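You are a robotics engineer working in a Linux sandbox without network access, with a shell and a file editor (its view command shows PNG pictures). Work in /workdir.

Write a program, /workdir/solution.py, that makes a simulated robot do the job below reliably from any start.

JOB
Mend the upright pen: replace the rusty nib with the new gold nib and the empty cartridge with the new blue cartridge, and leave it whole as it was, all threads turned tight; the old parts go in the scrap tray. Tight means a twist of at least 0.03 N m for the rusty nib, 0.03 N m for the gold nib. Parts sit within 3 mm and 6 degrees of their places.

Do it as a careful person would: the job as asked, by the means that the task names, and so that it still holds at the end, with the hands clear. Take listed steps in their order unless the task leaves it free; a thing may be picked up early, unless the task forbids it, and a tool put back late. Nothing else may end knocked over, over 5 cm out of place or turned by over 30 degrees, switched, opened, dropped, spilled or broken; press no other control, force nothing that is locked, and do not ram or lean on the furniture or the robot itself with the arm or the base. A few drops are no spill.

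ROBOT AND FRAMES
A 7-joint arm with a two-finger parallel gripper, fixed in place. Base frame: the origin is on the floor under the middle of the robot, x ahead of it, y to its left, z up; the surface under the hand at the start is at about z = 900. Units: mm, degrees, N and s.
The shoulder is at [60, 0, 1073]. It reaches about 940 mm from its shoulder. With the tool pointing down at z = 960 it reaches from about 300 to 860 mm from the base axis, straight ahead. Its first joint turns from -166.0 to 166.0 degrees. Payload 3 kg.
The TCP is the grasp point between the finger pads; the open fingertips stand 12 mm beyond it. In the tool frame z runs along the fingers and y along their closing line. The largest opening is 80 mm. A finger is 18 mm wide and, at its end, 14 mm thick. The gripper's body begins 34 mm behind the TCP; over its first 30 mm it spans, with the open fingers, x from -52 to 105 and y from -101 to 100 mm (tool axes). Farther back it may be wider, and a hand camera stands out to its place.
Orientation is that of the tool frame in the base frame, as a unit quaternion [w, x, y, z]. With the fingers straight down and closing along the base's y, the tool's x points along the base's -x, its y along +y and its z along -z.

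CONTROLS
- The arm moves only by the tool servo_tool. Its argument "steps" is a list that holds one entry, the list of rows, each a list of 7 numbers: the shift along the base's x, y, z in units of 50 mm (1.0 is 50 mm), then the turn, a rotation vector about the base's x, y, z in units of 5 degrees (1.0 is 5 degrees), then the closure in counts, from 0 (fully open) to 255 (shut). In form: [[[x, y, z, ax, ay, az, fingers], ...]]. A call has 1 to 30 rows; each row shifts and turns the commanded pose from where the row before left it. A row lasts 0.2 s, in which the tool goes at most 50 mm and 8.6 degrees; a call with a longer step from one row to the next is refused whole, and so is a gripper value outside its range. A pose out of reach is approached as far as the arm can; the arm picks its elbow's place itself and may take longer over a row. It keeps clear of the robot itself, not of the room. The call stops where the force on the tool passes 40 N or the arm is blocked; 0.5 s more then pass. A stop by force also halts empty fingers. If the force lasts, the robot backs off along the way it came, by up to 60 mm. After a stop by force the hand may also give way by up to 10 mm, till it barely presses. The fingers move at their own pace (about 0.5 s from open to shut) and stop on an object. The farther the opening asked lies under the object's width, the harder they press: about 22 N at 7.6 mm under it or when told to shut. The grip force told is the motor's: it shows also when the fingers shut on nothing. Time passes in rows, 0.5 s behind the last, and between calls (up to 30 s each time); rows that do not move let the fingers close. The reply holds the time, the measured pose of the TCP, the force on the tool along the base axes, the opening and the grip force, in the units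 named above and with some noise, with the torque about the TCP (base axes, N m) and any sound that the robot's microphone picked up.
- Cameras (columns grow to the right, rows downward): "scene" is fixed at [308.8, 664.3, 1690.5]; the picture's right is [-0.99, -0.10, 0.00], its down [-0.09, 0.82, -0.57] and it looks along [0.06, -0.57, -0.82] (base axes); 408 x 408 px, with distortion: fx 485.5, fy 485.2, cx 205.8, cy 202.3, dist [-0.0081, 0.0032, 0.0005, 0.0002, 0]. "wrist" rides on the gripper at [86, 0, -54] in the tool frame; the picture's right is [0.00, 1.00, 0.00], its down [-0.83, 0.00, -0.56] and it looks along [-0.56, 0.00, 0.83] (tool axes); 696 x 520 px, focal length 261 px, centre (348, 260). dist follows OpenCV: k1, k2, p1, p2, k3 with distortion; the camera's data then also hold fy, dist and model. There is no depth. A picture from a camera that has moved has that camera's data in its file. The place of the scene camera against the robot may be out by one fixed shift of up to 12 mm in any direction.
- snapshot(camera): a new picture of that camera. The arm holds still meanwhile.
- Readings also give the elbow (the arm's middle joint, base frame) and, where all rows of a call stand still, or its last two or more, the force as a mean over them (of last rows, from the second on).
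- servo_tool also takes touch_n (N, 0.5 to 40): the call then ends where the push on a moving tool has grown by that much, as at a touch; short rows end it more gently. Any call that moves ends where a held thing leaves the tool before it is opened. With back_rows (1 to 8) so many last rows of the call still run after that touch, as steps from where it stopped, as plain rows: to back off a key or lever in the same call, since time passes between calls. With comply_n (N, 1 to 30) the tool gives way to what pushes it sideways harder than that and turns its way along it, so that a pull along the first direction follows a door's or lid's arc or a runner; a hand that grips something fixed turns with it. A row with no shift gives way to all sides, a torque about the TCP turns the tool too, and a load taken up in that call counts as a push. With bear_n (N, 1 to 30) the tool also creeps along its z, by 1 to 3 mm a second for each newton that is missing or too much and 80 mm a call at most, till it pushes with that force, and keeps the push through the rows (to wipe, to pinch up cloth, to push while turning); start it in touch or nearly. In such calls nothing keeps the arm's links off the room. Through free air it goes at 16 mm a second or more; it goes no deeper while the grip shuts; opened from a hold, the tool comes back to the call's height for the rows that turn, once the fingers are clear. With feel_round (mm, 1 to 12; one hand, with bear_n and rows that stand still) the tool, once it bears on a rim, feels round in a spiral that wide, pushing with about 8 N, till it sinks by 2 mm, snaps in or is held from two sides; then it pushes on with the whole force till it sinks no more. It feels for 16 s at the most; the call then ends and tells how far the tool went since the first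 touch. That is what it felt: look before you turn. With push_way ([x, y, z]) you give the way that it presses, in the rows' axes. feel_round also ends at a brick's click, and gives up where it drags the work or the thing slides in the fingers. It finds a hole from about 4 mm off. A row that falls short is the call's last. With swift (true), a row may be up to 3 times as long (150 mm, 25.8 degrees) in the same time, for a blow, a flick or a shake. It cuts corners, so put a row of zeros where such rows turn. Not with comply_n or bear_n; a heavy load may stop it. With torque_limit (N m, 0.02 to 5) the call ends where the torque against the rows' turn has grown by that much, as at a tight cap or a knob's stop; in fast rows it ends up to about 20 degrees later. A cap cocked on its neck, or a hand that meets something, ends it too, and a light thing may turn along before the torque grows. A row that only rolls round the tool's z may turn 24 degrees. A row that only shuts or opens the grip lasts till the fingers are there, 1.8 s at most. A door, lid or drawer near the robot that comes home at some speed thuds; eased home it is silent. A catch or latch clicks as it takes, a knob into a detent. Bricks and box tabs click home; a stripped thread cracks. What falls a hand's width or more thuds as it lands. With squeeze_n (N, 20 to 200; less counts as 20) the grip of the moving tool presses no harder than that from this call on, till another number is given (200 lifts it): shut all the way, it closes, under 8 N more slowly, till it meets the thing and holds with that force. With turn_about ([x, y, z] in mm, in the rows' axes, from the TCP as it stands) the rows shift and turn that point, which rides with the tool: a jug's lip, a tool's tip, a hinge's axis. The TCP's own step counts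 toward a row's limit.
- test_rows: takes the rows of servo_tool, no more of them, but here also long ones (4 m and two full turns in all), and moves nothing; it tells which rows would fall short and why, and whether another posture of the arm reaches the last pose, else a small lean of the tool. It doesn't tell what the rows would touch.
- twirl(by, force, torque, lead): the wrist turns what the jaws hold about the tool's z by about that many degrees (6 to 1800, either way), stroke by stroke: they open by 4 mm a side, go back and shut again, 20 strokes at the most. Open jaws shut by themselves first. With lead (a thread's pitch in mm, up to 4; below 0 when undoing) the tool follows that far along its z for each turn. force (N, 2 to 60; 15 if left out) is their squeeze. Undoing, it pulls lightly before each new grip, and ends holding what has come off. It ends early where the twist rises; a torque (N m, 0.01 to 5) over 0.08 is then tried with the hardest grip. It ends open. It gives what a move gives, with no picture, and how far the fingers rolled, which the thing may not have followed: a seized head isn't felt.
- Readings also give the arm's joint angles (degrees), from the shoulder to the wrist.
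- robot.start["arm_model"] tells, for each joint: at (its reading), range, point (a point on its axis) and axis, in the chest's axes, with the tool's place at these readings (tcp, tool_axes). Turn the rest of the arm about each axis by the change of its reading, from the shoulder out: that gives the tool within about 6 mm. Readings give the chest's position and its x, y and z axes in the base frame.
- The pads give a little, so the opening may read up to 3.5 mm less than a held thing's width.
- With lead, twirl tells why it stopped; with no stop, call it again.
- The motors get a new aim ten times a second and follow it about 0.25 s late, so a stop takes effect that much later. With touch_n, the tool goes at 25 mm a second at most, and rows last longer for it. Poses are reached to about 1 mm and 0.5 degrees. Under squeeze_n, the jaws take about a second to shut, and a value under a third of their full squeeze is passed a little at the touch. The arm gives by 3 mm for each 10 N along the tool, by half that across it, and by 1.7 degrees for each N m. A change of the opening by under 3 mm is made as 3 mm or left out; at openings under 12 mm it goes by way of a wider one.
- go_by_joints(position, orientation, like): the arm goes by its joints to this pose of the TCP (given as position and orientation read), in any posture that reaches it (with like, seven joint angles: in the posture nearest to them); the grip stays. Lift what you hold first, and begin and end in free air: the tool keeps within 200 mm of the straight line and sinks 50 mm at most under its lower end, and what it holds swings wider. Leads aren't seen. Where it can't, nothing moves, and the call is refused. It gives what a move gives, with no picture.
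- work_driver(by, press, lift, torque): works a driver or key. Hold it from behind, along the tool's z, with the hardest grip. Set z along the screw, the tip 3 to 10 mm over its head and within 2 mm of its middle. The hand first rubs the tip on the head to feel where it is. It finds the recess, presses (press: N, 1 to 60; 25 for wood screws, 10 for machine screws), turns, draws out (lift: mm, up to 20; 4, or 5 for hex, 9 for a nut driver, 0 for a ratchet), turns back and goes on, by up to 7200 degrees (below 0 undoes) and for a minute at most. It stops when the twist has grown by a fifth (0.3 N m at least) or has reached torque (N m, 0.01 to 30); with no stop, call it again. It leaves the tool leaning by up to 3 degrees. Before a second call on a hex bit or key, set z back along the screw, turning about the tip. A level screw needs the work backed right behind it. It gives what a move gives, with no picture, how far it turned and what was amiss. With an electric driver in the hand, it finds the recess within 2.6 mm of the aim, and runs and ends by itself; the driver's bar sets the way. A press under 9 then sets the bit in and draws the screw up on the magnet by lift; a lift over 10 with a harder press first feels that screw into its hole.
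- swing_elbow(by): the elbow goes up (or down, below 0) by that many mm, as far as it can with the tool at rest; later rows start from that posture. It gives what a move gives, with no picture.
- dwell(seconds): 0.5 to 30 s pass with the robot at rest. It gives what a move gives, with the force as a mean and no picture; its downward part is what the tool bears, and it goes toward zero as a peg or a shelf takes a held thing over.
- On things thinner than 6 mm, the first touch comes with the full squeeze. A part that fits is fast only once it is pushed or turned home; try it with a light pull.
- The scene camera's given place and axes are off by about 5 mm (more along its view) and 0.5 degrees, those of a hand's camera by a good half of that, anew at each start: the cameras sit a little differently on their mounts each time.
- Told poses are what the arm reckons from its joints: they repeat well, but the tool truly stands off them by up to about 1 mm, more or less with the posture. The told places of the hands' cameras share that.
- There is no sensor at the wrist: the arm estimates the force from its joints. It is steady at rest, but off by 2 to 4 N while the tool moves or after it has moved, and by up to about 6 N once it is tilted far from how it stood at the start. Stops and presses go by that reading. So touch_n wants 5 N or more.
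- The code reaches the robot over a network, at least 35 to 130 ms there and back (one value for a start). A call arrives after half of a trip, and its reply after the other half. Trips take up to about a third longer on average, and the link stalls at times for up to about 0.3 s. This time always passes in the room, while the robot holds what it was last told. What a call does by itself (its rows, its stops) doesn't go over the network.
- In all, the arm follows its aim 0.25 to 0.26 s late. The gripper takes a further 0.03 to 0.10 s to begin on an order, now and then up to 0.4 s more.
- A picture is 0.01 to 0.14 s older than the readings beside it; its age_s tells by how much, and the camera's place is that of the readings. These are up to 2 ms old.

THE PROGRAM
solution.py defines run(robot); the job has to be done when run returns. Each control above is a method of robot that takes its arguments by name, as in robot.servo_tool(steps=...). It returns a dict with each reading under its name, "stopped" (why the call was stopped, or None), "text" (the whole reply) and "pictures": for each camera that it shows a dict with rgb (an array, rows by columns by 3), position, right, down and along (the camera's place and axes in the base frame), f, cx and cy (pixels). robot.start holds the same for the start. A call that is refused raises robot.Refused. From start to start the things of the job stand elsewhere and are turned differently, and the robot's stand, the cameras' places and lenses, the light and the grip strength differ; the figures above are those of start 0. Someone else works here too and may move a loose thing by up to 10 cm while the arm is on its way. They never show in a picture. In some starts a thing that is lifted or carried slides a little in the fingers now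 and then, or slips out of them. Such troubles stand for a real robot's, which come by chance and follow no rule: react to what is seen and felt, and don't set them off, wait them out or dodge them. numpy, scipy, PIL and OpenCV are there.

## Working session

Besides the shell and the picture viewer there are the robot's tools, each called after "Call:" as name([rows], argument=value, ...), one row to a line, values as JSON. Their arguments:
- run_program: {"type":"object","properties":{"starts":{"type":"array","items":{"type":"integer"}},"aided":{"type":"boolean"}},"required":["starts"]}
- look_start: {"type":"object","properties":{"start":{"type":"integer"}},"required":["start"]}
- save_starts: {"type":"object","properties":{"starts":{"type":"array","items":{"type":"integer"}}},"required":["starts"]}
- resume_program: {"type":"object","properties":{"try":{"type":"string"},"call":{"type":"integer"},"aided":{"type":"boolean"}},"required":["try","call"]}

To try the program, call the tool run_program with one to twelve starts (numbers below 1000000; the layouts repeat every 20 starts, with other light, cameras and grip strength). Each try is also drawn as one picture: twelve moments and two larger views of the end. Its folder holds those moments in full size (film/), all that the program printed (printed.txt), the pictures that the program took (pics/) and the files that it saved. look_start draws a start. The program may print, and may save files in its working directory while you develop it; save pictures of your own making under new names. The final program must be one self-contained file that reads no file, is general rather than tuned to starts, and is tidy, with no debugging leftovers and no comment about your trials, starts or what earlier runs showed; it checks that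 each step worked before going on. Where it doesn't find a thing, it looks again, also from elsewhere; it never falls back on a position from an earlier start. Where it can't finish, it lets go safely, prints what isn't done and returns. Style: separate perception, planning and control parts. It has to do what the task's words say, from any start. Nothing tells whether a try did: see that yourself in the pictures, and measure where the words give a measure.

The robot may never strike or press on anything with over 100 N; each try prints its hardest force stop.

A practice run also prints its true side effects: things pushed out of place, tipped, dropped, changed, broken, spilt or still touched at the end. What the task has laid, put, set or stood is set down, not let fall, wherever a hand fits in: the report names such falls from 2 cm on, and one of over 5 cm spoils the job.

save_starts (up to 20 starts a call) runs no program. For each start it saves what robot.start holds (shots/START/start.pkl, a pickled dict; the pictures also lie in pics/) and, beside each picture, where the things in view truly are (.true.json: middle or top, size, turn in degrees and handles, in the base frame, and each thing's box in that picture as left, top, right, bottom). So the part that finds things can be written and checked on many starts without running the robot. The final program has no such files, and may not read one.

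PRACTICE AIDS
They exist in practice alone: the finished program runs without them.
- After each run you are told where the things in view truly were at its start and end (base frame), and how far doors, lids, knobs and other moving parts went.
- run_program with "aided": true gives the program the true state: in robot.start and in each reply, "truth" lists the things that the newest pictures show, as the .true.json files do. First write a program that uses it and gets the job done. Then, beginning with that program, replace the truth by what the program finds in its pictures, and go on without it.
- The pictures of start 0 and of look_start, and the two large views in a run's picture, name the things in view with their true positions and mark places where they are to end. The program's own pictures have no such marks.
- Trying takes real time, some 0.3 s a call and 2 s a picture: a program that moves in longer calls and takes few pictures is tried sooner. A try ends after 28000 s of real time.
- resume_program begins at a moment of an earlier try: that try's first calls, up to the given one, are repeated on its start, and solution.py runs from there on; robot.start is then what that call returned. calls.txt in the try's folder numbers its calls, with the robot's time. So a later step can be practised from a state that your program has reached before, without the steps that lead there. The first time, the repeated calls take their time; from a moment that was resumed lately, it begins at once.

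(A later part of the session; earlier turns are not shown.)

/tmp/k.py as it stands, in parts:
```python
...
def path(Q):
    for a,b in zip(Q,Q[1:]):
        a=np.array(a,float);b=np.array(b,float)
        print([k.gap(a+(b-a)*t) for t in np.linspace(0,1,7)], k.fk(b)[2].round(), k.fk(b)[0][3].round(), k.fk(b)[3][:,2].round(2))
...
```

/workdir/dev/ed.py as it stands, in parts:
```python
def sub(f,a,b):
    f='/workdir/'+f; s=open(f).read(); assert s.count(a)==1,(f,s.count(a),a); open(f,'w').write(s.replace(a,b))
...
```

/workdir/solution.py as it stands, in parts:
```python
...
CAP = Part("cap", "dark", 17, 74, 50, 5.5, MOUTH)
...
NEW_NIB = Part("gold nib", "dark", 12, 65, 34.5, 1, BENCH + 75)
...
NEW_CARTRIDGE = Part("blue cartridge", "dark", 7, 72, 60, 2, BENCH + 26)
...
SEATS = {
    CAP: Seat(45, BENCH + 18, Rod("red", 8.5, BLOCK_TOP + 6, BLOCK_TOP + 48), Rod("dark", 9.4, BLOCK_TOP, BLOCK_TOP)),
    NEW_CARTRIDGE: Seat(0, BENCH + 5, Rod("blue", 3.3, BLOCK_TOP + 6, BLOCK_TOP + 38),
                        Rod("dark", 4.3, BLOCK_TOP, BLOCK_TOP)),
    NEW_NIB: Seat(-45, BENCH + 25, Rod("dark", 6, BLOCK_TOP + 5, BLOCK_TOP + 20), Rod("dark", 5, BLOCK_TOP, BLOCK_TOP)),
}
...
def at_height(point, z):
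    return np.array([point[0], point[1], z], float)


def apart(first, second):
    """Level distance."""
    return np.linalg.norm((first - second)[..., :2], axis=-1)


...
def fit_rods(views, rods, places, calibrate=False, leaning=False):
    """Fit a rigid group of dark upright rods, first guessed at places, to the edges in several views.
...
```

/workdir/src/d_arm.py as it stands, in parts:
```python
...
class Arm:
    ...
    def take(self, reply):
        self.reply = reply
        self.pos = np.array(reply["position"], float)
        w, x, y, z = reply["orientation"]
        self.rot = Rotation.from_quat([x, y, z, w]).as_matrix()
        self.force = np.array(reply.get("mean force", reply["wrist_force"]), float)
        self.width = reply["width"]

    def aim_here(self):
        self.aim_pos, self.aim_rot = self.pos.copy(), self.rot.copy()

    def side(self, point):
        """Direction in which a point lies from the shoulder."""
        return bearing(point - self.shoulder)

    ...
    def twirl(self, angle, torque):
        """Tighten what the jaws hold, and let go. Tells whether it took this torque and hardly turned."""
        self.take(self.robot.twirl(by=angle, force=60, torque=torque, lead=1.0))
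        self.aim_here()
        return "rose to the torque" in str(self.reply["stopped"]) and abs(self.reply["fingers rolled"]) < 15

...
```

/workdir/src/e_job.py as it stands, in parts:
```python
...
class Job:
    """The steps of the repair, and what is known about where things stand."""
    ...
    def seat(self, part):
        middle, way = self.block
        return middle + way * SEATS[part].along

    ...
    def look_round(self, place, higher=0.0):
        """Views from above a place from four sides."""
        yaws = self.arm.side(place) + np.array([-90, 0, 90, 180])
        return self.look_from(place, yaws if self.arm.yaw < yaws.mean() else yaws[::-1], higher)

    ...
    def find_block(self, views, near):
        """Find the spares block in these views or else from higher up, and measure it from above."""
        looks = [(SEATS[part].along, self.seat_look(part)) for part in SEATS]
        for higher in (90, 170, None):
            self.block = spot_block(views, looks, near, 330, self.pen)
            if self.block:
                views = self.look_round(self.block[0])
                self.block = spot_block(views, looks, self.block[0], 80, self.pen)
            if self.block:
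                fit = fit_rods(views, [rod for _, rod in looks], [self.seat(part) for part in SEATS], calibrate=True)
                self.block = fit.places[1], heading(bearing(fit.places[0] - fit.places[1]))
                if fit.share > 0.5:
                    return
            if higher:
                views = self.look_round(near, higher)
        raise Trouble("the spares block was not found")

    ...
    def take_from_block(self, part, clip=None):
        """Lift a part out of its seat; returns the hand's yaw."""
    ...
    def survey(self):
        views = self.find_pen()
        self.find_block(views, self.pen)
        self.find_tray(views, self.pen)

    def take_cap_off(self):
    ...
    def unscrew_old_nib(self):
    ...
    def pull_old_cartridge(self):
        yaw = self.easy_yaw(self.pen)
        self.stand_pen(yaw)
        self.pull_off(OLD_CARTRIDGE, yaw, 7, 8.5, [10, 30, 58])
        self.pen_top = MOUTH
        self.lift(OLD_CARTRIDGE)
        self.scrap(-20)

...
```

```bash
cd /workdir; cat dev/sumry.py dev/v.py dev/shots.py dev/ed.py dev/build.sh dev/src.py; ls dev; python3 dev/sumry.py 059; ls runs/059_start2007; cat runs/059_start2007/trace.txt | head -80
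```

```text
import sys,re,glob,pickle,numpy as np
for d in sorted(sum([glob.glob(f'/workdir/runs/{a}_start*') for a in sys.argv[1:]],[])):
    T=open(d+'/trace.txt').read(); P=' / '.join(l[:60] for l in open(d+'/printed.txt').read().strip().split('\n')[-3:]).replace('The pen is mended.','OK')
    def sec(a,b):
        m=re.search(r'^> %s.*?(?=^> %s|\Z)'%(a,b),T,re.S|re.M); return m.group(0) if m else ''
    park=sec('take_cap_off','unscrew')
    hops=['%d/%df'%(park.count('> lower '),park.count('since the first'))]+[sec(a,b).count('> lower ') for a,b in (('fit_new','screw_new'),('screw_new','put_cap'),('put_cap','stand_clear'))]
    tw=' '.join('%d%s'%(float(a),'!' if 'twist' in b else '?' if 'stopped' in b else '') for a,b in re.findall(r'fingers rolled: (\S+)(.*)',T))
    feet=re.findall(r'< spot_foot (\S+)',T)
    print(d.split('_start')[-1],P,'| strokes',sec('unscrew_old_nib','pull_old').count('> lean'),'pulls',park.count('> lean'),sec('pull_old','fit_new').count('> lean'),'tries',*hops,'| tw',tw,'| feet',*[f[:-3] or f for f in feet],'| trued',len(re.findall(r'< measure_barrel \[',T)),'press',T.count('> push_down')-2,'refind',T.count('> find_block')-1,'trays',T.count('> find_tray')-5,'miss',T.count('< grip False'),*re.findall(r'heard: (\w+)',T),'t',re.findall(r' t (\d+)\.',T)[-1])
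import sys; sys.path.insert(0,'dev')
from shots import *
from PIL import Image, ImageDraw
# v.py out scale x0,y0,x1,y1 cols run:n ...
out,sc,crop,cols=sys.argv[1],float(sys.argv[2]),tuple(map(int,sys.argv[3].split(','))),int(sys.argv[4])
ims=[]
for a in sys.argv[5:]:
    r,ns=a.split(':')
    S={s['n']:s for s in shots('runs/'+r)}
    for n in ns.split(','):
        im=Image.open(S[int(n)]['file']).convert('RGB').crop(crop); im=im.resize((int(im.width*sc),int(im.height*sc)),Image.BICUBIC)
        ImageDraw.Draw(im).text((2,2),r[-4:]+':'+n,fill=(255,255,0)); ims.append(im)
w,h=ims[0].size; W=Image.new('RGB',(w*cols,h*((len(ims)+cols-1)//cols)))
for i,im in enumerate(ims): W.paste(im,(i%cols*w,i//cols*h))
W.save(out)
import pickle,glob,numpy as np
from PIL import Image
def shots(run):
    S=pickle.load(open(f'{run}/shots.pkl','rb')); F=sorted(glob.glob(f'{run}/pics/*.png')); F=[f for f in F if '/000_' not in f]
    assert len(F)==len(S),(len(F),len(S))
    for s,f in zip(S,F): s['file']=f
    return S
def pic(s): return dict(s['pic'],rgb=np.array(Image.open(s['file']).convert('RGB')))
def sub(f,a,b):
    f='/workdir/'+f; s=open(f).read(); assert s.count(a)==1,(f,s.count(a),a); open(f,'w').write(s.replace(a,b))
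def func(f,name,new):
    """replace a def (method or function) by new text"""
    import re
    f='/workdir/'+f; s=open(f).read()
    m=re.search(r'^( *)def %s\(.*?(?=^\1(?:def |@|class |# ----)|^\S|\Z)'%name,s,re.S|re.M) 
    ind=m.group(1); lines=s[m.start():].split('\n'); k=1
    while k<len(lines) and (not lines[k].strip() or lines[k].startswith(ind+' ')): k+=1
    while not lines[k-1].strip(): k-=1
    open(f,'w').write(s[:m.start()]+new.strip('\n')+'\n'+'\n'.join(lines[k:]))
#!/bin/sh
cd /workdir
cat src/a_head.py src/b_see.py src/c_plan.py src/d_arm.py src/e_job.py > solution.py
for f in "$@"; do cat dev/$f.py >> solution.py; done
python3 -m py_compile solution.py
import sys,os,pickle,time; sys.path.insert(0,'/workdir/dev')
from data import *
from lay import truth
for f in ('a_head','b_see'): exec(compile(open(f'/workdir/src/{f}.py').read(),f,'exec'))
ALL=sorted(map(int,os.listdir('/workdir/shots')))
base.py
build.sh
cfg.py
collect.py
data.py
e1.py
e2.py
e3.py
e4.py
ed.py
exp.py
exp_mast.py
kin.py
lay.py
mont.py
shots.py
src.py
sumry.py
trace.py
v.py
2000 OK | strokes 5 pulls 1 1 tries 1/1f 1 1 1 | tw 45 34! 0! | feet 49 61 34 50 | trued 1 press 2 refind 0 trays 0 miss 0 pop snap t 624
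2001 OK | strokes 5 pulls 1 1 tries 1/0f 1 1 1 | tw 45 45 45 45 2! | feet 49 60 34 50 | trued 0 press 2 refind 0 trays 0 miss 0 pop snap t 575
2002 OK | strokes 5 pulls 1 1 tries 1/1f 2 1 2 | tw 45 34! 8! | feet 50 60 33 54 | trued 1 press 2 refind 1 trays 0 miss 0 pop snap t 581
2003 OK | strokes 5 pulls 1 1 tries 1/1f 1 1 1 | tw 45 45 45 45 2! | feet 51 58 34 49 | trued 1 press 2 refind 0 trays 0 miss 0 pop snap t 614
2004 OK | strokes 5 pulls 1 1 tries 1/1f 1 1 1 | tw 45 45 45 45 2! | feet 63 60 35 59 | trued 0 press 2 refind 0 trays 0 miss 0 pop snap t 551
2005 Stopped: the arm could not get to where it has to work. Not  / It could not be laid down: the gold nib slipped out of the f | strokes 5 pulls 1 1 tries 1/1f 2 0 0 | tw  | feet 50 60 | trued 0 press -1 refind 0 trays 1 miss 0 pop thud t 330
2007 Stopped: the spares block was not found. Not done: finding t | strokes 0 pulls 0 0 tries 0/0f 0 0 0 | tw  | feet | trued 0 press -2 refind 0 trays -5 miss 0 t 113
2008 Stopped: the spares block was not found. Not done: finding t | strokes 0 pulls 0 0 tries 0/0f 0 0 0 | tw  | feet | trued 0 press -2 refind 0 trays -5 miss 0 t 109
2009 OK | strokes 5 pulls 1 1 tries 1/0f 1 1 1 | tw 45 45 2! | feet 48 58 33 49 | trued 0 press 2 refind 0 trays 0 miss 0 pop snap t 531
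2010 OK | strokes 5 pulls 1 1 tries 2/1f 1 1 2 | tw 45 45 16! 16! 16! 16! 12! | feet 48 59 58 33 54 | trued 0 press 2 refind 1 trays 0 miss 0 pop snap t 705
2011 OK | strokes 5 pulls 1 1 tries 1/1f 3 1 1 | tw 45 45 2! | feet 50 58 34 49 | trued 0 press 2 refind 0 trays 0 miss 0 pop snap t 541
2012 OK | strokes 5 pulls 1 1 tries 1/1f 1 1 3 | tw 45 45 45 2! | feet 51 61 35 48 | trued 1 press 2 refind 1 trays 0 miss 0 pop snap t 641
calls.txt
film
film.png
pics
printed.txt
shots.pkl
solution.py
trace.txt
> survey
  > find_pen
    < spot_pen [173.9, 474.1, 0.0]
    #2 servo t 2.2 [141.5, 340.0, 1230.2] F [0.6, 0.0, -0.1] w 80.0
    #3 go_by t 4.7 [141.8, 340.5, 1230.1] F [-0.2, 0.2, -1.0] w 80.0
    #4 snap [141.8, 340.5, 1230.1] 
    < spot_pen [187.8, 474.5, 0.0]
    #5 servo t 8.8 [187.7, 474.5, 1082.5] F [0.43, -0.52, 0.42] w 80.0
    #6 snap [187.7, 474.5, 1082.5] 
    #7 servo t 12.8 [187.2, 474.7, 1082.3] F [0.82, -0.32, 0.33] w 80.0
    #8 snap [187.2, 474.7, 1082.3] 
    #9 servo t 16.8 [187.4, 474.9, 1082.2] F [1.66, -0.66, -0.9] w 80.0
    #10 snap [187.4, 474.9, 1082.2] 
    #11 servo t 20.8 [187.4, 475.0, 1082.6] F [1.66, 0.3, 0.15] w 80.0
    #12 snap [187.4, 475.0, 1082.6] 
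    < spot_pen [186.3, 480.5, 0.0]
    < fit_rods Fit[[183.6, 481.3, 0.0],[183.6, 481.3, 0.0]] lean 0.0 share 0.64
    < spot_clip -139.58
  < find_pen [V,V,V,V]
  > find_block [V,V,V,V] [183.6, 481.3, 0.0]
    < spot_block [[63.6, 575.3, 0.0],[0.7, -0.7, 0.0]]
    #13 servo t 27.9 [62.8, 575.6, 1082.0] F [1.55, 0.72, -1.41] w 80.0
    #14 snap [62.8, 575.6, 1082.0] 
    #15 servo t 31.9 [63.1, 575.5, 1082.0] F [2.56, -1.0, 0.32] w 80.0
    #16 snap [63.1, 575.5, 1082.0] 
    #17 servo t 35.9 [63.1, 575.4, 1082.1] F [0.17, 2.68, -1.22] w 80.0
    #18 snap [63.1, 575.4, 1082.1] 
    #19 servo t 39.9 [62.8, 575.9, 1082.4] F [0.59, 0.56, -1.59] w 80.0
    #20 snap [62.8, 575.9, 1082.4] 
    < spot_block [[59.6, 579.3, 0.0],[-0.7, 0.7, 0.0]]
    < fit_rods Fit[[26.6, 615.1, 0.0],[59.5, 584.4, 0.0],[92.4, 553.7, 0.0]] lean 0.0 share 0.24
    #21 servo t 44.6 [183.2, 481.2, 1172.4] F [2.41, 0.4, -1.03] w 80.0
    #22 snap [183.2, 481.2, 1172.4] 
    #23 servo t 48.6 [182.9, 481.3, 1172.4] F [1.53, 0.86, -0.23] w 80.0
    #24 snap [182.9, 481.3, 1172.4] 
    #25 servo t 52.5 [183.2, 481.5, 1172.2] F [0.35, -0.81, -0.7] w 80.0
    #26 snap [183.2, 481.5, 1172.2] 
    #27 servo t 56.5 [183.2, 481.3, 1172.2] F [2.49, -1.03, -0.06] w 80.0
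    #28 snap [183.2, 481.3, 1172.2] 
    < spot_block [[65.6, 585.3, 0.0],[-0.7, 0.7, 0.0]]
    #29 servo t 63.5 [64.8, 585.5, 1082.2] F [1.22, 0.83, -0.8] w 80.0
    #30 snap [64.8, 585.5, 1082.2] 
    #31 servo t 67.4 [64.9, 585.7, 1082.2] F [2.82, -0.55, -0.17] w 80.0
    #32 snap [64.9, 585.7, 1082.2] 
    #33 servo t 71.4 [65.2, 585.6, 1082.3] F [1.76, 0.63, -0.85] w 80.0
    #34 snap [65.2, 585.6, 1082.3] 
    #35 servo t 75.4 [64.9, 585.9, 1082.2] F [0.02, -0.33, -1.47] w 80.0
    #36 snap [64.9, 585.9, 1082.2] 
    < spot_block [[65.6, 583.3, 0.0],[-0.7, 0.7, 0.0]]
    < fit_rods Fit[[26.9, 615.2, 0.0],[59.7, 584.3, 0.0],[92.4, 553.4, 0.0]] lean 0.0 share 0.29
    #37 servo t 80.5 [183.1, 481.9, 1251.9] F [2.1, 1.27, -0.07] w 80.0
    #38 snap [183.1, 481.9, 1251.9] 
    #39 servo t 84.6 [183.4, 481.7, 1252.1] F [0.88, 1.49, -0.52] w 80.0
    #40 snap [183.4, 481.7, 1252.1] 
    #41 servo t 88.5 [182.7, 482.1, 1251.6] F [2.77, 0.53, -0.48] w 80.0
    #42 snap [182.7, 482.1, 1251.6] 
    #43 servo t 92.5 [183.2, 481.7, 1252.0] F [1.86, 0.85, -0.68] w 80.0
    #44 snap [183.2, 481.7, 1252.0] 
    < spot_block [[63.6, 585.3, 0.0],[-0.7, 0.7, 0.0]]
    #45 servo t 98.6 [63.4, 585.6, 1082.1] F [1.62, 0.39, -0.38] w 80.0
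    #46 snap [63.4, 585.6, 1082.1] 
    #47 servo t 102.6 [63.2, 585.9, 1082.9] F [1.81, -0.52, -0.75] w 80.0
    #48 snap [63.2, 585.9, 1082.9] 
    #49 servo t 106.6 [63.5, 586.0, 1082.7] F [0.16, 0.57, -0.91] w 80.0
    #50 snap [63.5, 586.0, 1082.7] 
    #51 servo t 110.5 [62.9, 586.0, 1082.3] F [2.32, 1.25, -0.2] w 80.0
    #52 snap [62.9, 586.0, 1082.3] 
    < spot_block [[65.6, 583.3, 0.0],[-0.7, 0.7, 0.0]]
    < fit_rods Fit[[26.8, 615.2, 0.0],[59.6, 584.4, 0.0],[92.5, 553.6, 0.0]] lean 0.0 share 0.29
> stand_clear
  #53 servo t 113.1 [63.6, 585.8, 1152.9] F [1.9, 0.9, -1.1] w 80.0
```

```bash
cd /workdir; python3 dev/v.py /tmp/a.png 1 150,60,550,360 4 059_start2007:14,16,18,20 059_start2008:14,16,18,20; grep -n "fit_rods\|spot_block" runs/059_start2008/trace.txt; cat dev/trace.py dev/data.py dev/lay.py
```

```text
17:    < fit_rods Fit[[183.2, 552.5, 0.0],[183.2, 552.5, 0.0]] lean 0.0 share 0.62
21:    < spot_block [[59.2, 552.5, 0.0],[0.8, -0.6, 0.0]]
30:    < spot_block [[61.2, 556.5, 0.0],[-0.7, 0.7, 0.0]]
31:    < fit_rods Fit[[22.1, 588.2, 0.0],[55.0, 557.5, 0.0],[88.0, 526.8, 0.0]] lean 0.0 share 0.30
40:    < spot_block [[57.2, 554.5, 0.0],[-0.7, 0.7, 0.0]]
49:    < spot_block [[59.2, 556.5, 0.0],[-0.7, 0.7, 0.0]]
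50:    < fit_rods Fit[[22.3, 587.9, 0.0],[55.2, 557.2, 0.0],[88.1, 526.5, 0.0]] lean 0.0 share 0.25
59:    < spot_block [[61.2, 562.5, 0.0],[0.7, -0.7, 0.0]]
68:    < spot_block [[61.2, 556.5, 0.0],[-0.7, 0.7, 0.0]]
69:    < fit_rods Fit[[22.1, 588.0, 0.0],[55.2, 557.5, 0.0],[88.2, 527.0, 0.0]] lean 0.0 share 0.28


# ======== development tracing (never part of the final program) ========
import pickle, traceback
_run = run
LOG = open('trace.txt', 'w')
SHOTS = []
NAMES = ('pen cap', 'pen barrel', 'rusty nib', 'empty cartridge', 'gold nib', 'blue cartridge', 'spares block', 'scrap tray')
def log(*a):
    print(*a, file=LOG); LOG.flush()
def fmt(v):
    if isinstance(v, Part): return v.name
    if isinstance(v, np.ndarray): return str(np.round(v, 1).tolist()) if v.size <= 6 else 'arr'
    if isinstance(v, (float, np.floating)): return '%.2f' % v
    if isinstance(v, (list, tuple)): return '[' + ','.join(fmt(x) for x in v[:6]) + ']'
    if isinstance(v, Fit): return 'Fit%s lean %.1f share %.2f' % (fmt(v.places), np.degrees(np.linalg.norm(v.slope)), v.share)
    if isinstance(v, (View, Rod)): return type(v).__name__[0]
    return str(v)
def run(robot):
    state = dict(n=0, depth=0, last={}, job=None)
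    class R:
        Refused = robot.Refused
        start = robot.start
        def __getattr__(s, k):
            f = getattr(robot, k)
            def g(**kw):
                r = f(**kw); state["n"] += 1
                pad = '  ' * state['depth'] + '#%d ' % state['n']
                if k == 'snapshot':
                    j = state['job']; ch = []
                    for t in r.get('truth', []):
                        if t['name'] in NAMES and 'centre' in t:
                            d = ([int(c) for c in t['centre']], t.get('yaw'), t.get('tilt'))
                            if state['last'].get(t['name']) != d: ch.append('%s %s y%s t%s' % (t['name'], *d)); state['last'][t['name']] = d
                    for t in r.get('truth', []):
                        if j.held and j.held.name in t['name'] and 'centre' in t and t['name'] in NAMES:
                            d = (np.array(t['centre']) - j.arm.pos) @ j.arm.rot
                            ch.append('HELD %s x%.1f y%.1f slid%.1f t%s' % (j.held.name, d[0], d[1], d[2] + j.held.length / 2 - j.held.hang, t.get('tilt')))
                    log(pad + 'snap', fmt(j.arm.pos), '; '.join(ch))
                    SHOTS.append(dict(n=state['n'], pic={a: b for a, b in list(r['pictures'].values())[0].items() if a != 'rgb'}, truth=r.get('truth'), pos=j.arm.pos, rot=j.arm.rot, width=j.arm.width, mount=j.mount.copy(), held=j.held and j.held.name, hang=j.hang, pen=j.pen))
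                elif k == 'test_rows':
                    if 'would' in r['text']: log(pad + 'test', r['text'][:110])
                else:
                    extra = [l for l in r['text'].split('\n') if not l.startswith(('t:', 'position', 'orientation', 'wrist_', 'width', 'grip_f', 'joint', 'elbow', 'chest', 'mean', 'stops so'))]
                    log(pad + k[:5], 't', r['t'], r['position'], 'F', r.get('mean force', r['wrist_force']), 'w', r['width'], *[e[:60] for e in extra])
                return r
            return g
    def wrap(owner, name):
        f = getattr(owner, name) if isinstance(owner, type) else owner[name]
        def g(*a, **kw):
            if owner is Job: state['job'] = a[0]
            log('  ' * state['depth'] + '>', name, *[fmt(x) for x in a[owner is Job:]][:6]) if owner is Job and name not in ('band',) else None
            state['depth'] += 1
            try: r = f(*a, **kw)
            finally: state['depth'] -= 1
            if r is not None or owner is not Job: log('  ' * state['depth'] + '<', name, fmt(r))
            return r
        setattr(owner, name, g) if isinstance(owner, type) else owner.__setitem__(name, g)
    for n, f in list(vars(Job).items()):
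        if callable(f) and n not in ('__init__', 'seat', 'seat_look', 'obstacles', 'look', 'look_from', 'look_round', 'look_twice', 'holds', 'easy_yaw', 'check_held', 'measure_held'): wrap(Job, n)
    for n in [n for n in globals() if n.startswith('spot_')] + ['fit_rods', 'choose_yaw']: wrap(globals(), n)
    try: _run(R())
    except Exception: traceback.print_exc(limit=-3); traceback.print_exc(file=LOG)
    pickle.dump(SHOTS, open('shots.pkl', 'wb'))
import pickle, glob, numpy as np
def load(s, run='037'):
    d=pickle.load(open(f'/workdir/runs/{run}_start{s}/data.pkl','rb'))
    d['by']={x['name']:x for x in d['shots']}
    T={}
    for x in d['shots']:
        for t in x['truth']:
            if 'centre' in t: T.setdefault(t['name'],t)
    d['T']=T
    return d
STARTS=[1,2,3,4,5,8,9,10,12,13,14,16]
import json, pickle, numpy as np
def truth(s):
    T={}
    for c in ('scene','wrist'):
        d=json.load(open(f'/workdir/shots/{s}/pics/000_{c}.true.json'))
        for t in d['things']:
            if 'centre' in t: T.setdefault(t['name'],t)
    return T
if __name__=='__main__':
  for s in range(20):
    T=truth(s)
    st=pickle.load(open(f'shots/{s}/start.pkl','rb'))
    f=lambda n: ([int(v) for v in T[n]['centre'][:2]], T[n].get('yaw')) if n in T else None
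    pen=np.array(T['pen cap']['centre'][:2])
    d=lambda n: int(np.linalg.norm(np.array(T[n]['centre'][:2])-pen)) if n in T else -1
    print(s,'cap',f('pen cap'),'blue',f('blue cartridge'),d('blue cartridge'),'dnib',d('gold nib'),'tray',f('scrap tray'),d('scrap tray'),'tcp',[int(v) for v in st['position']], 'q', [int(v) for v in st['joint angles']])
```

View /tmp/a.png

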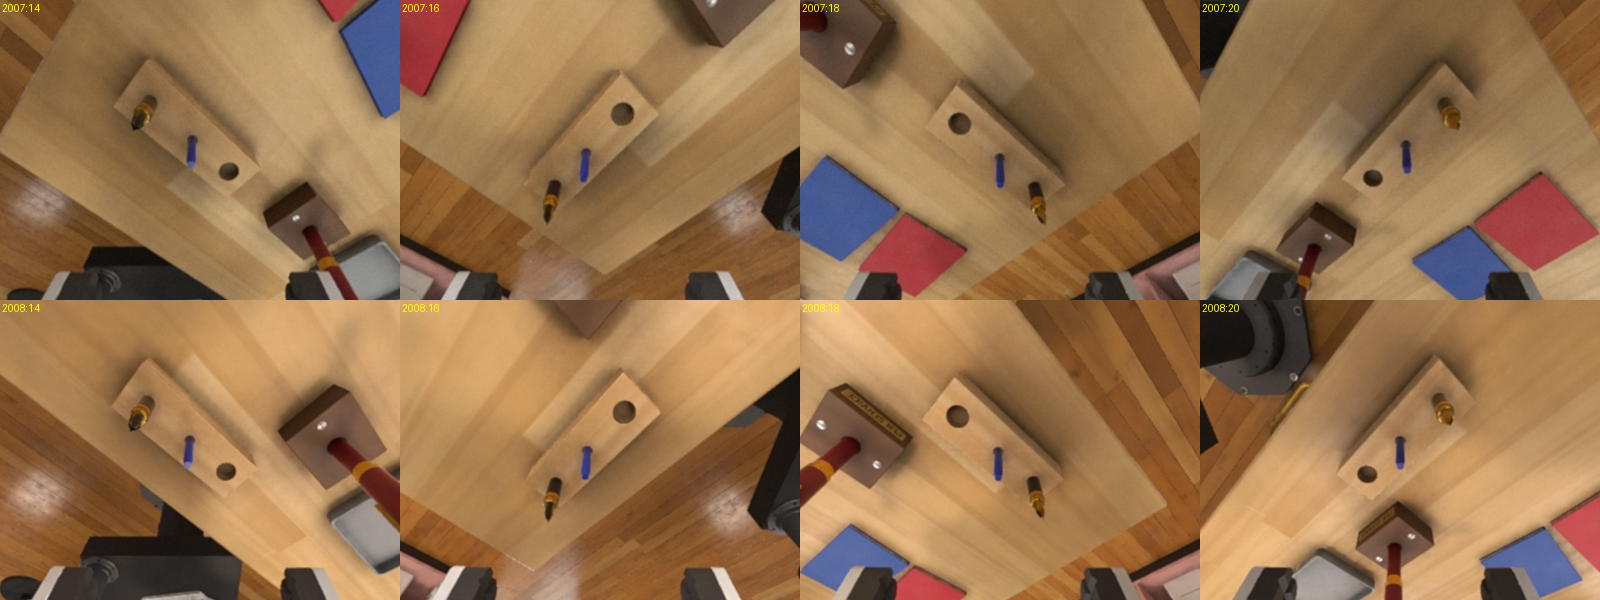

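```bash
cd /workdir; sed -n '/> screw_new_nib/,$p' runs/059_start2005/trace.txt | cut -c1-220; grep -n -A12 "^#\?2[0-9][0-9]" /dev/null; tail -12 runs/059_start2005/calls.txt | cut -c1-260
```

```text
> screw_new_nib
  > stand_pen -46.31
    > measure_barrel -46.31
      #178 servo t 299.7 [470.3, 208.0, 1064.4] F [0.36, -0.73, -0.76] w 0.0
      #179 snap [470.3, 208.0, 1064.4] 
      #180 servo t 303.4 [470.7, 208.4, 1064.3] F [-0.83, -0.55, -1.3] w 0.0
      #181 snap [470.7, 208.4, 1064.3] 
      < fit_rods Fit[[470.8, 209.0, 0.0]] lean 0.4 share 0.95
      < fit_rods Fit[[470.9, 209.0, 0.0]] lean 0.0 share 0.95
  > take_from_block gold nib
    > measure_seat gold nib None
      < choose_yaw -54.75
      #182 servo t 306.8 [342.7, 377.2, 1064.8] F [-0.6, -0.05, -0.7] w 0.0
      #183 snap [342.7, 377.2, 1064.8] 
      #184 servo t 310.2 [342.8, 377.1, 1064.0] F [-0.97, -0.23, -0.8] w 0.0
      #185 snap [342.8, 377.1, 1064.0] 
      < fit_rods Fit[[341.8, 379.1, 0.0]] lean 0.0 share 1.00
    < measure_seat [[341.8, 379.1, 0.0],-54.75]
    > grip gold nib [341.8, 379.1, 959.5] -54.75
      #186 servo t 311.6 [342.8, 377.1, 1064.0] F [-1.05, -0.26, -0.67] w 26.0
      #187 servo t 313.3 [342.2, 378.7, 1011.9] F [-0.19, 0.69, -1.05] w 26.0
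      #188 servo t 316.1 [342.1, 378.3, 958.9] F [-0.1, -0.1, -0.8] w 26.0
      #189 servo t 317.1 [342.0, 378.3, 958.9] F [-0.3, 0.0, -0.6] w 26.0
      #190 servo t 318.0 [341.5, 379.7, 959.0] F [-0.6, -0.5, -0.8] w 26.0
      #191 servo t 319.6 [341.7, 379.6, 959.8] F [-1.08, -0.67, -1.27] w 11.9
    < grip True
    > lift gold nib
      #192 servo t 321.9 [341.7, 379.0, 1064.9] F [-1.3, 0.7, -2.2] w 11.9
  < take_from_block -54.75
  > lower_onto_pen 191.99 986.00
    > measure_barrel 191.99
      #193 servo t 325.1 [410.6, 287.5, 1064.8] F [-1.0, 0.4, -1.3] w 0.0 heard: thud stopped in row 14: the held thing left the tool; the command
> stand_clear
  > lay_in_tray 0
    > measure_tray
      #194 servo t 328.0 [473.9, 56.1, 1064.9] F [-0.08, -0.46, -2.02] w 0.0
      #195 snap [473.9, 56.1, 1064.9] 
      > find_tray [V] [473.9, 56.1, 0.0]
        < spot_tray [[473.9, 62.1, 0.0],90]
    < measure_tray V
  #196 servo t 329.5 [473.9, 56.3, 1064.9] F [-0.16, -0.08, -2.14] w 34.0
  #197 servo t 330.7 [473.5, 56.0, 1135.0] F [-0.5, -0.4, -1.3] w 34.0
186 311.6 s servo_tool
187 313.3 s servo_tool
188 316.1 s servo_tool
189 317.1 s servo_tool
190 318.0 s servo_tool
191 319.6 s servo_tool
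192 321.9 s servo_tool
193 325.1 s servo_tool
194 328.0 s servo_tool
195 328.1 s snapshot
196 329.5 s servo_tool
197 330.7 s servo_tool
```

```bash
cd /workdir; for s in 2002 2010 2012; do echo == $s; grep -n -B9 -A3 "> find_block" runs/059_start$s/trace.txt | tail -14 | cut -c1-200; done; grep -n "twirl" runs/059_start2010/trace.txt | cut -c1-260
```

```text
== 2002
--
454-      < fit_rods Fit[[370.0, 310.7, 0.0]] lean 1.1 share 0.93
455-      < fit_rods Fit[[370.2, 310.6, 0.0]] lean 0.0 share 0.91
456-  > measure_seat cap
457-    < choose_yaw 196.40
458-    #274 servo t 490.4 [326.5, 433.6, 1069.1] F [0.33, -1.23, -0.43] w 26.5
459-    #275 snap [326.5, 433.6, 1069.1] 
460-    #276 servo t 493.8 [326.2, 433.4, 1068.8] F [0.61, -0.7, 0.4] w 26.5
461-    #277 snap [326.2, 433.4, 1068.8] 
462-    < fit_rods Fit[[328.5, 431.6, 0.0]] lean 0.0 share 0.41
463:    > find_block [V,V] [326.4, 433.1, 0.0]
464-      < spot_block [[326.4, 477.1, 0.0],[-0.1, -1.0, 0.0]]
465-      #278 servo t 498.7 [326.5, 477.7, 1069.4] F [1.1, -1.95, 0.45] w 26.5
466-      #279 snap [326.5, 477.7, 1069.4] 
== 2010
--
319-      < fit_rods Fit[[419.6, 309.4, 0.0]] lean 0.0 share 0.96
320-  > take_from_block gold nib
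321-    > measure_seat gold nib None
322-      < choose_yaw 209.80
323-      #186 servo t 346.6 [357.8, 512.8, 1063.8] F [0.23, 0.71, -0.02] w 0.0
324-      #187 snap [357.8, 512.8, 1063.8] 
325-      #188 servo t 350.4 [357.8, 512.6, 1064.0] F [-0.91, 0.21, -0.89] w 0.0
326-      #189 snap [357.8, 512.6, 1064.0] 
327-      < fit_rods Fit[[351.8, 512.2, 0.0]] lean 0.0 share 1.00
328:      > find_block [V,V] [358.0, 512.3, 0.0]
329-        < spot_block [[332.0, 470.3, 0.0],[-0.5, -0.8, 0.0]]
330-        #190 servo t 354.8 [331.8, 470.2, 1064.3] F [-0.71, -0.11, -0.51] w 0.0
331-        #191 snap [331.8, 470.2, 1064.3] 
== 2012
--
268-      < fit_rods Fit[[148.5, 517.2, 0.0]] lean 0.0 share 0.98
269-  > take_from_block blue cartridge
270-    > measure_seat blue cartridge None
271-      < choose_yaw -7.58
272-      #161 servo t 288.7 [112.9, 658.4, 1064.9] F [0.36, 0.79, -0.91] w 45.8
273-      #162 snap [112.9, 658.4, 1064.9] 
274-      #163 servo t 292.1 [112.8, 658.3, 1065.2] F [1.96, 0.51, -0.45] w 45.8
275-      #164 snap [112.8, 658.3, 1065.2] 
276-      < fit_rods Fit[[116.3, 663.4, 0.0]] lean 0.0 share 0.46
277:      > find_block [V,V] [112.7, 658.1, 0.0]
278-        < spot_block [[118.7, 668.1, 0.0],[0.7, -0.7, 0.0]]
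279-        #165 servo t 296.0 [118.6, 667.9, 1065.4] F [1.15, -0.09, 0.43] w 45.8
280-        #166 snap [118.6, 667.9, 1065.4] 
430:  #256 twirl t 479.7 [423.9, 299.7, 1009.9] F [0.22, 0.37, -0.29] w 19.5 fingers rolled: 45.0 strokes: 1
443:  #265 twirl t 495.7 [425.4, 299.3, 1010.3] F [-1.05, 1.3, 0.17] w 19.5 fingers rolled: 45.0 strokes: 1
457:  #275 twirl t 519.9 [424.9, 299.5, 1010.4] F [0.13, 0.18, 0.27] w 19.5 fingers rolled: 16.0 strokes: 2 stopped: the twist at the wrist rose to the torque asked for
471:  #285 twirl t 543.8 [424.8, 299.2, 1010.3] F [-1.37, 0.95, -1.14] w 20.5 fingers rolled: 16.0 strokes: 2 stopped: the twist at the wrist rose to the torque asked for
485:  #295 twirl t 567.7 [424.9, 298.8, 1010.6] F [0.36, -0.38, -0.39] w 20.8 fingers rolled: 16.0 strokes: 2 stopped: the twist at the wrist rose to the torque asked for
498:  #304 twirl t 590.4 [425.0, 298.9, 1010.8] F [1.24, 0.35, -0.25] w 20.5 fingers rolled: 16.0 strokes: 2 stopped: the twist at the wrist rose to the torque asked for
512:  #314 twirl t 614.6 [425.0, 299.4, 1010.2] F [-0.27, 0.89, 0.12] w 20.5 fingers rolled: 12.0 strokes: 2 stopped: the twist at the wrist rose to the torque asked for
```

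```bash
cd /workdir; ls runs/059_start2005/film; cat dev/exp.py; cat dev/e4.py | head -60; cat dev/kin.py | head -50
```

```text
00_0s.png
01_26s.png
02_51s.png
03_72s.png
04_92s.png
05_109s.png
06_138s.png
07_164s.png
08_194s.png
09_231s.png
10_288s.png
11_331s.png

def show(arm, tag=''):
    r=arm.reply
    print(tag, r['position'], 'F', r.get('mean force', r['wrist_force']), 'w', r['width'], (r['stopped'] or '')[:20], *[l for l in r['text'].split('\n') if l.startswith('heard')])
def truth(robot, names=('blue cartridge','pen barrel')):
    r=robot.snapshot(camera='wrist')
    print('   ', '; '.join('%s %s y%s t%s'%(t['name'],[int(c) for c in t['centre']],t.get('yaw'),t.get('tilt')) for t in r['truth'] if t['name'] in names and 'centre' in t))
def run(robot):
    job=Job(robot); arm=job.arm; arm.closure=255; rng=np.random.default_rng(1)
    def st(tag):
        t={x['name']:x for x in robot.snapshot(camera='wrist')['truth'] if 'centre' in x}
        c,b=t['pen cap'],t['spares block']; hole=np.array(b['centre'],float)+heading(b['yaw'])*45
        top=hole+(np.array(c['centre'])-hole)*1.6; d=(top-arm.pos)@arm.rot
        print(tag,'w%.1f'%arm.width,'cap z%d t%d dx%.0f dy%.0f'%(c['centre'][2],c['tilt'],d[0],d[1]),'blk',[int(v) for v in b['centre'][:2]],int(b['yaw']),end=' | ')
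        return c,hole,d
    k=0; yaw=arm.yaw
    for n in range(22):
        arm.open(31); c,hole,d=st('\n%d open'%n)
        if abs(d[1])>3.5 and c['tilt']>=3:
            s=k%4; k+=1
            if s==0:
                arm.open(45); st('45'); arm.open(60); st('60')
            if s==1:
                arm.shift(-UP*10,step=3,touch_n=20); st('down'); arm.open(40); st('40')
            if s==2:
                arm.roll(25); st('roll'); arm.roll(-50); st('roll'); arm.roll(25)
            if s==3:
                arm.shift(arm.rot[:,0]*12,step=4); st('x+'); arm.shift(-arm.rot[:,0]*24,step=4); st('x-')
            c,hole,d=st('end')
        arm.open(31)
        arm.settle(at_height(hole,978+rng.uniform(0,4)),hand_frame(yaw+rng.uniform(-12,12))); arm.shut(); print('grip z%.0f w%.1f'%(arm.pos[2],arm.width),end='')
import pickle, numpy as np
from scipy.spatial.transform import Rotation as Rot
class Kin:
    def __init__(s, st):
        m=st['arm_model']; s.at=np.array(m['at']); c=np.array(st['chest position'])
        s.P=np.array(m['point'])+c; s.A=np.array(m['axis']); s.A/=np.linalg.norm(s.A,axis=1)[:,None]; s.tcp=np.array(m['tcp'])+c; s.T=np.array(m['tool_axes']).T
    def fk(s,q):
        R=np.eye(3); t=np.zeros(3); P=[];A=[]
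        for i in range(7):
            P.append(R@s.P[i]+t); A.append(R@s.A[i])
            Ri=Rot.from_rotvec(s.A[i]*(q[i]-s.at[i]),degrees=True).as_matrix()
            t=R@(s.P[i]-Ri@s.P[i])+t; R=R@Ri
        return np.array(P),np.array(A),R@s.tcp+t,R@s.T
    def caps(s,q):
        P,A,p,T=s.fk(q); w=P[4]; a=A[4]; y=A[5]
        C={'upper':(P[0],P[2],62),'elbow':(P[3]-A[3]*60,P[3]+A[3]*60,65),'fore':(w-384*a,w-260*a,60),'f2':(w-260*a,w-190*a+70*y,45),'plate':(w-200*a+85*y,w+85*y,35),'wrist':(w-10*y,w+75*y,55),
           'l7':(P[6]-A[6]*130,P[6]+A[6]*0,50),'hand':(p-T[:,2]*70-T[:,1]*70,p-T[:,2]*70+T[:,1]*70,40),'cam':(p-T[:,2]*60,p-T[:,2]*60+T[:,0]*90,30),'fing':(p,p-T[:,2]*50,30)}
        return C
    def gap(s,q):
        best=(1e9,'')
        for n,(a,b,r) in s.caps(q).items():
            pts=a+(b-a)*np.linspace(0,1,15)[:,None]
            d=np.linalg.norm(pts[:,:2]-[-165,172],axis=1).min()-r-25
            best=min(best,(d,n))
            h=np.hypot(np.maximum(0,np.linalg.norm(pts[:,:2]-[-165,172],axis=1)-95),np.maximum(0,np.abs(pts[:,2]-1555)-40)).min()-r
            best=min(best,(h,n+'/head'))
        return int(best[0]),best[1]
```

View /workdir/runs/059_start2005/film.png

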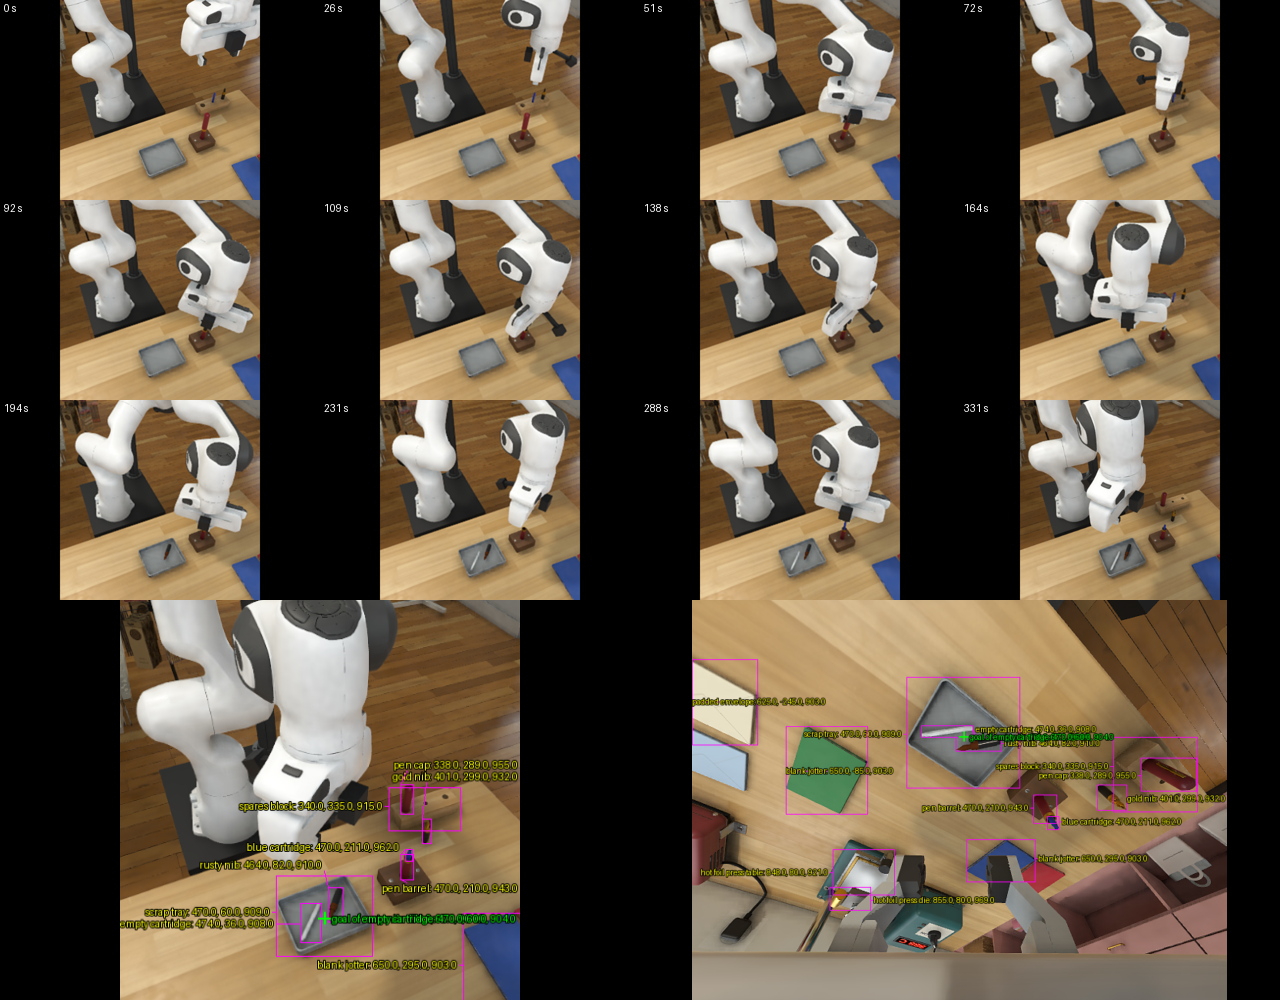

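```bash
cd /workdir; cp -r src /tmp/src_059; python3 - <<'E'
import sys; sys.path.insert(0,'dev')
from ed import *
sub('src/e_job.py','''            if self.block:
                fit = fit_rods(views, [rod for _, rod in looks], [self.seat(part) for part in SEATS], calibrate=True)
''','''            if self.block:
                middle, way = self.block
                fit = max((fit_rods(views, [rod for _, rod in looks], [middle + end * along for along, _ in looks], True)
                           for end in (way, -way)), key=lambda fit: fit.share)
''')
sub('src/d_arm.py','abs(self.reply["fingers rolled"]) < 15','abs(self.reply["fingers rolled"]) < 20')
E
cat > dev/e5.py <<'E'

def run(robot):
    job=Job(robot); arm=job.arm; rng=np.random.default_rng(int(robot.start['position'][0]*10+robot.start['position'][1]*100)%9999)
    def drop(target):
        part=job.held
        start=arm.aim_pos.copy(); way=at_height(target,job.cruise)-start
        n=max(int(np.linalg.norm(way)/30),int(rng.integers(4,20))); k=int(rng.integers(0,n)); dy=rng.choice([-1,1])*min(4.,60/n)
        if abs(arm.yaw+dy*n-arm.side(target)-45)>140: dy=-dy
        rows=[[*map(float,way/n/50),0,0,float(dy/5),255 if i<k else 110] for i in range(n)]+[[0]*6+[110]]
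        arm.closure=110; arm.take(robot.servo_tool(steps=[rows])); arm.aim_here(); job.held=None
        at=start+way*min(k+1,n)/n
        job.look_round(at,60)
        t=[x for x in robot.snapshot(camera='wrist')['truth'] if part.name in x['name'] and 'centre' in x and 'goal' not in x['name']]
        if t:
            c=np.array(t[0]['centre'],float)
            print(part.name,[int(v) for v in c],'tilt',t[0].get('tilt'),'off',int(apart(c,at)),'pen',int(apart(c,job.pen)),'blk',int(apart(c,job.block[0])),'tray',int(apart(c,job.tray[0])))
            if c[2]>890: job.look_round(c)
        else: print(part.name,'unseen')
        return 0
    job.park_cap=lambda: drop(job.seat(CAP))
    job.scrap=lambda aside: drop(job.tray[0])
    job.survey(); job.take_cap_off()
    job.unscrew_old_nib(); job.pull_old_cartridge()
    for p in (NEW_CARTRIDGE,NEW_NIB):
        job.take_from_block(p); drop(job.pen)
E
sh dev/build.sh e5 trace; tail -3 solution.py
```

```text
    try: _run(R())
    except Exception: traceback.print_exc(limit=-3); traceback.print_exc(file=LOG)
    pickle.dump(SHOTS, open('shots.pkl', 'wb'))
```

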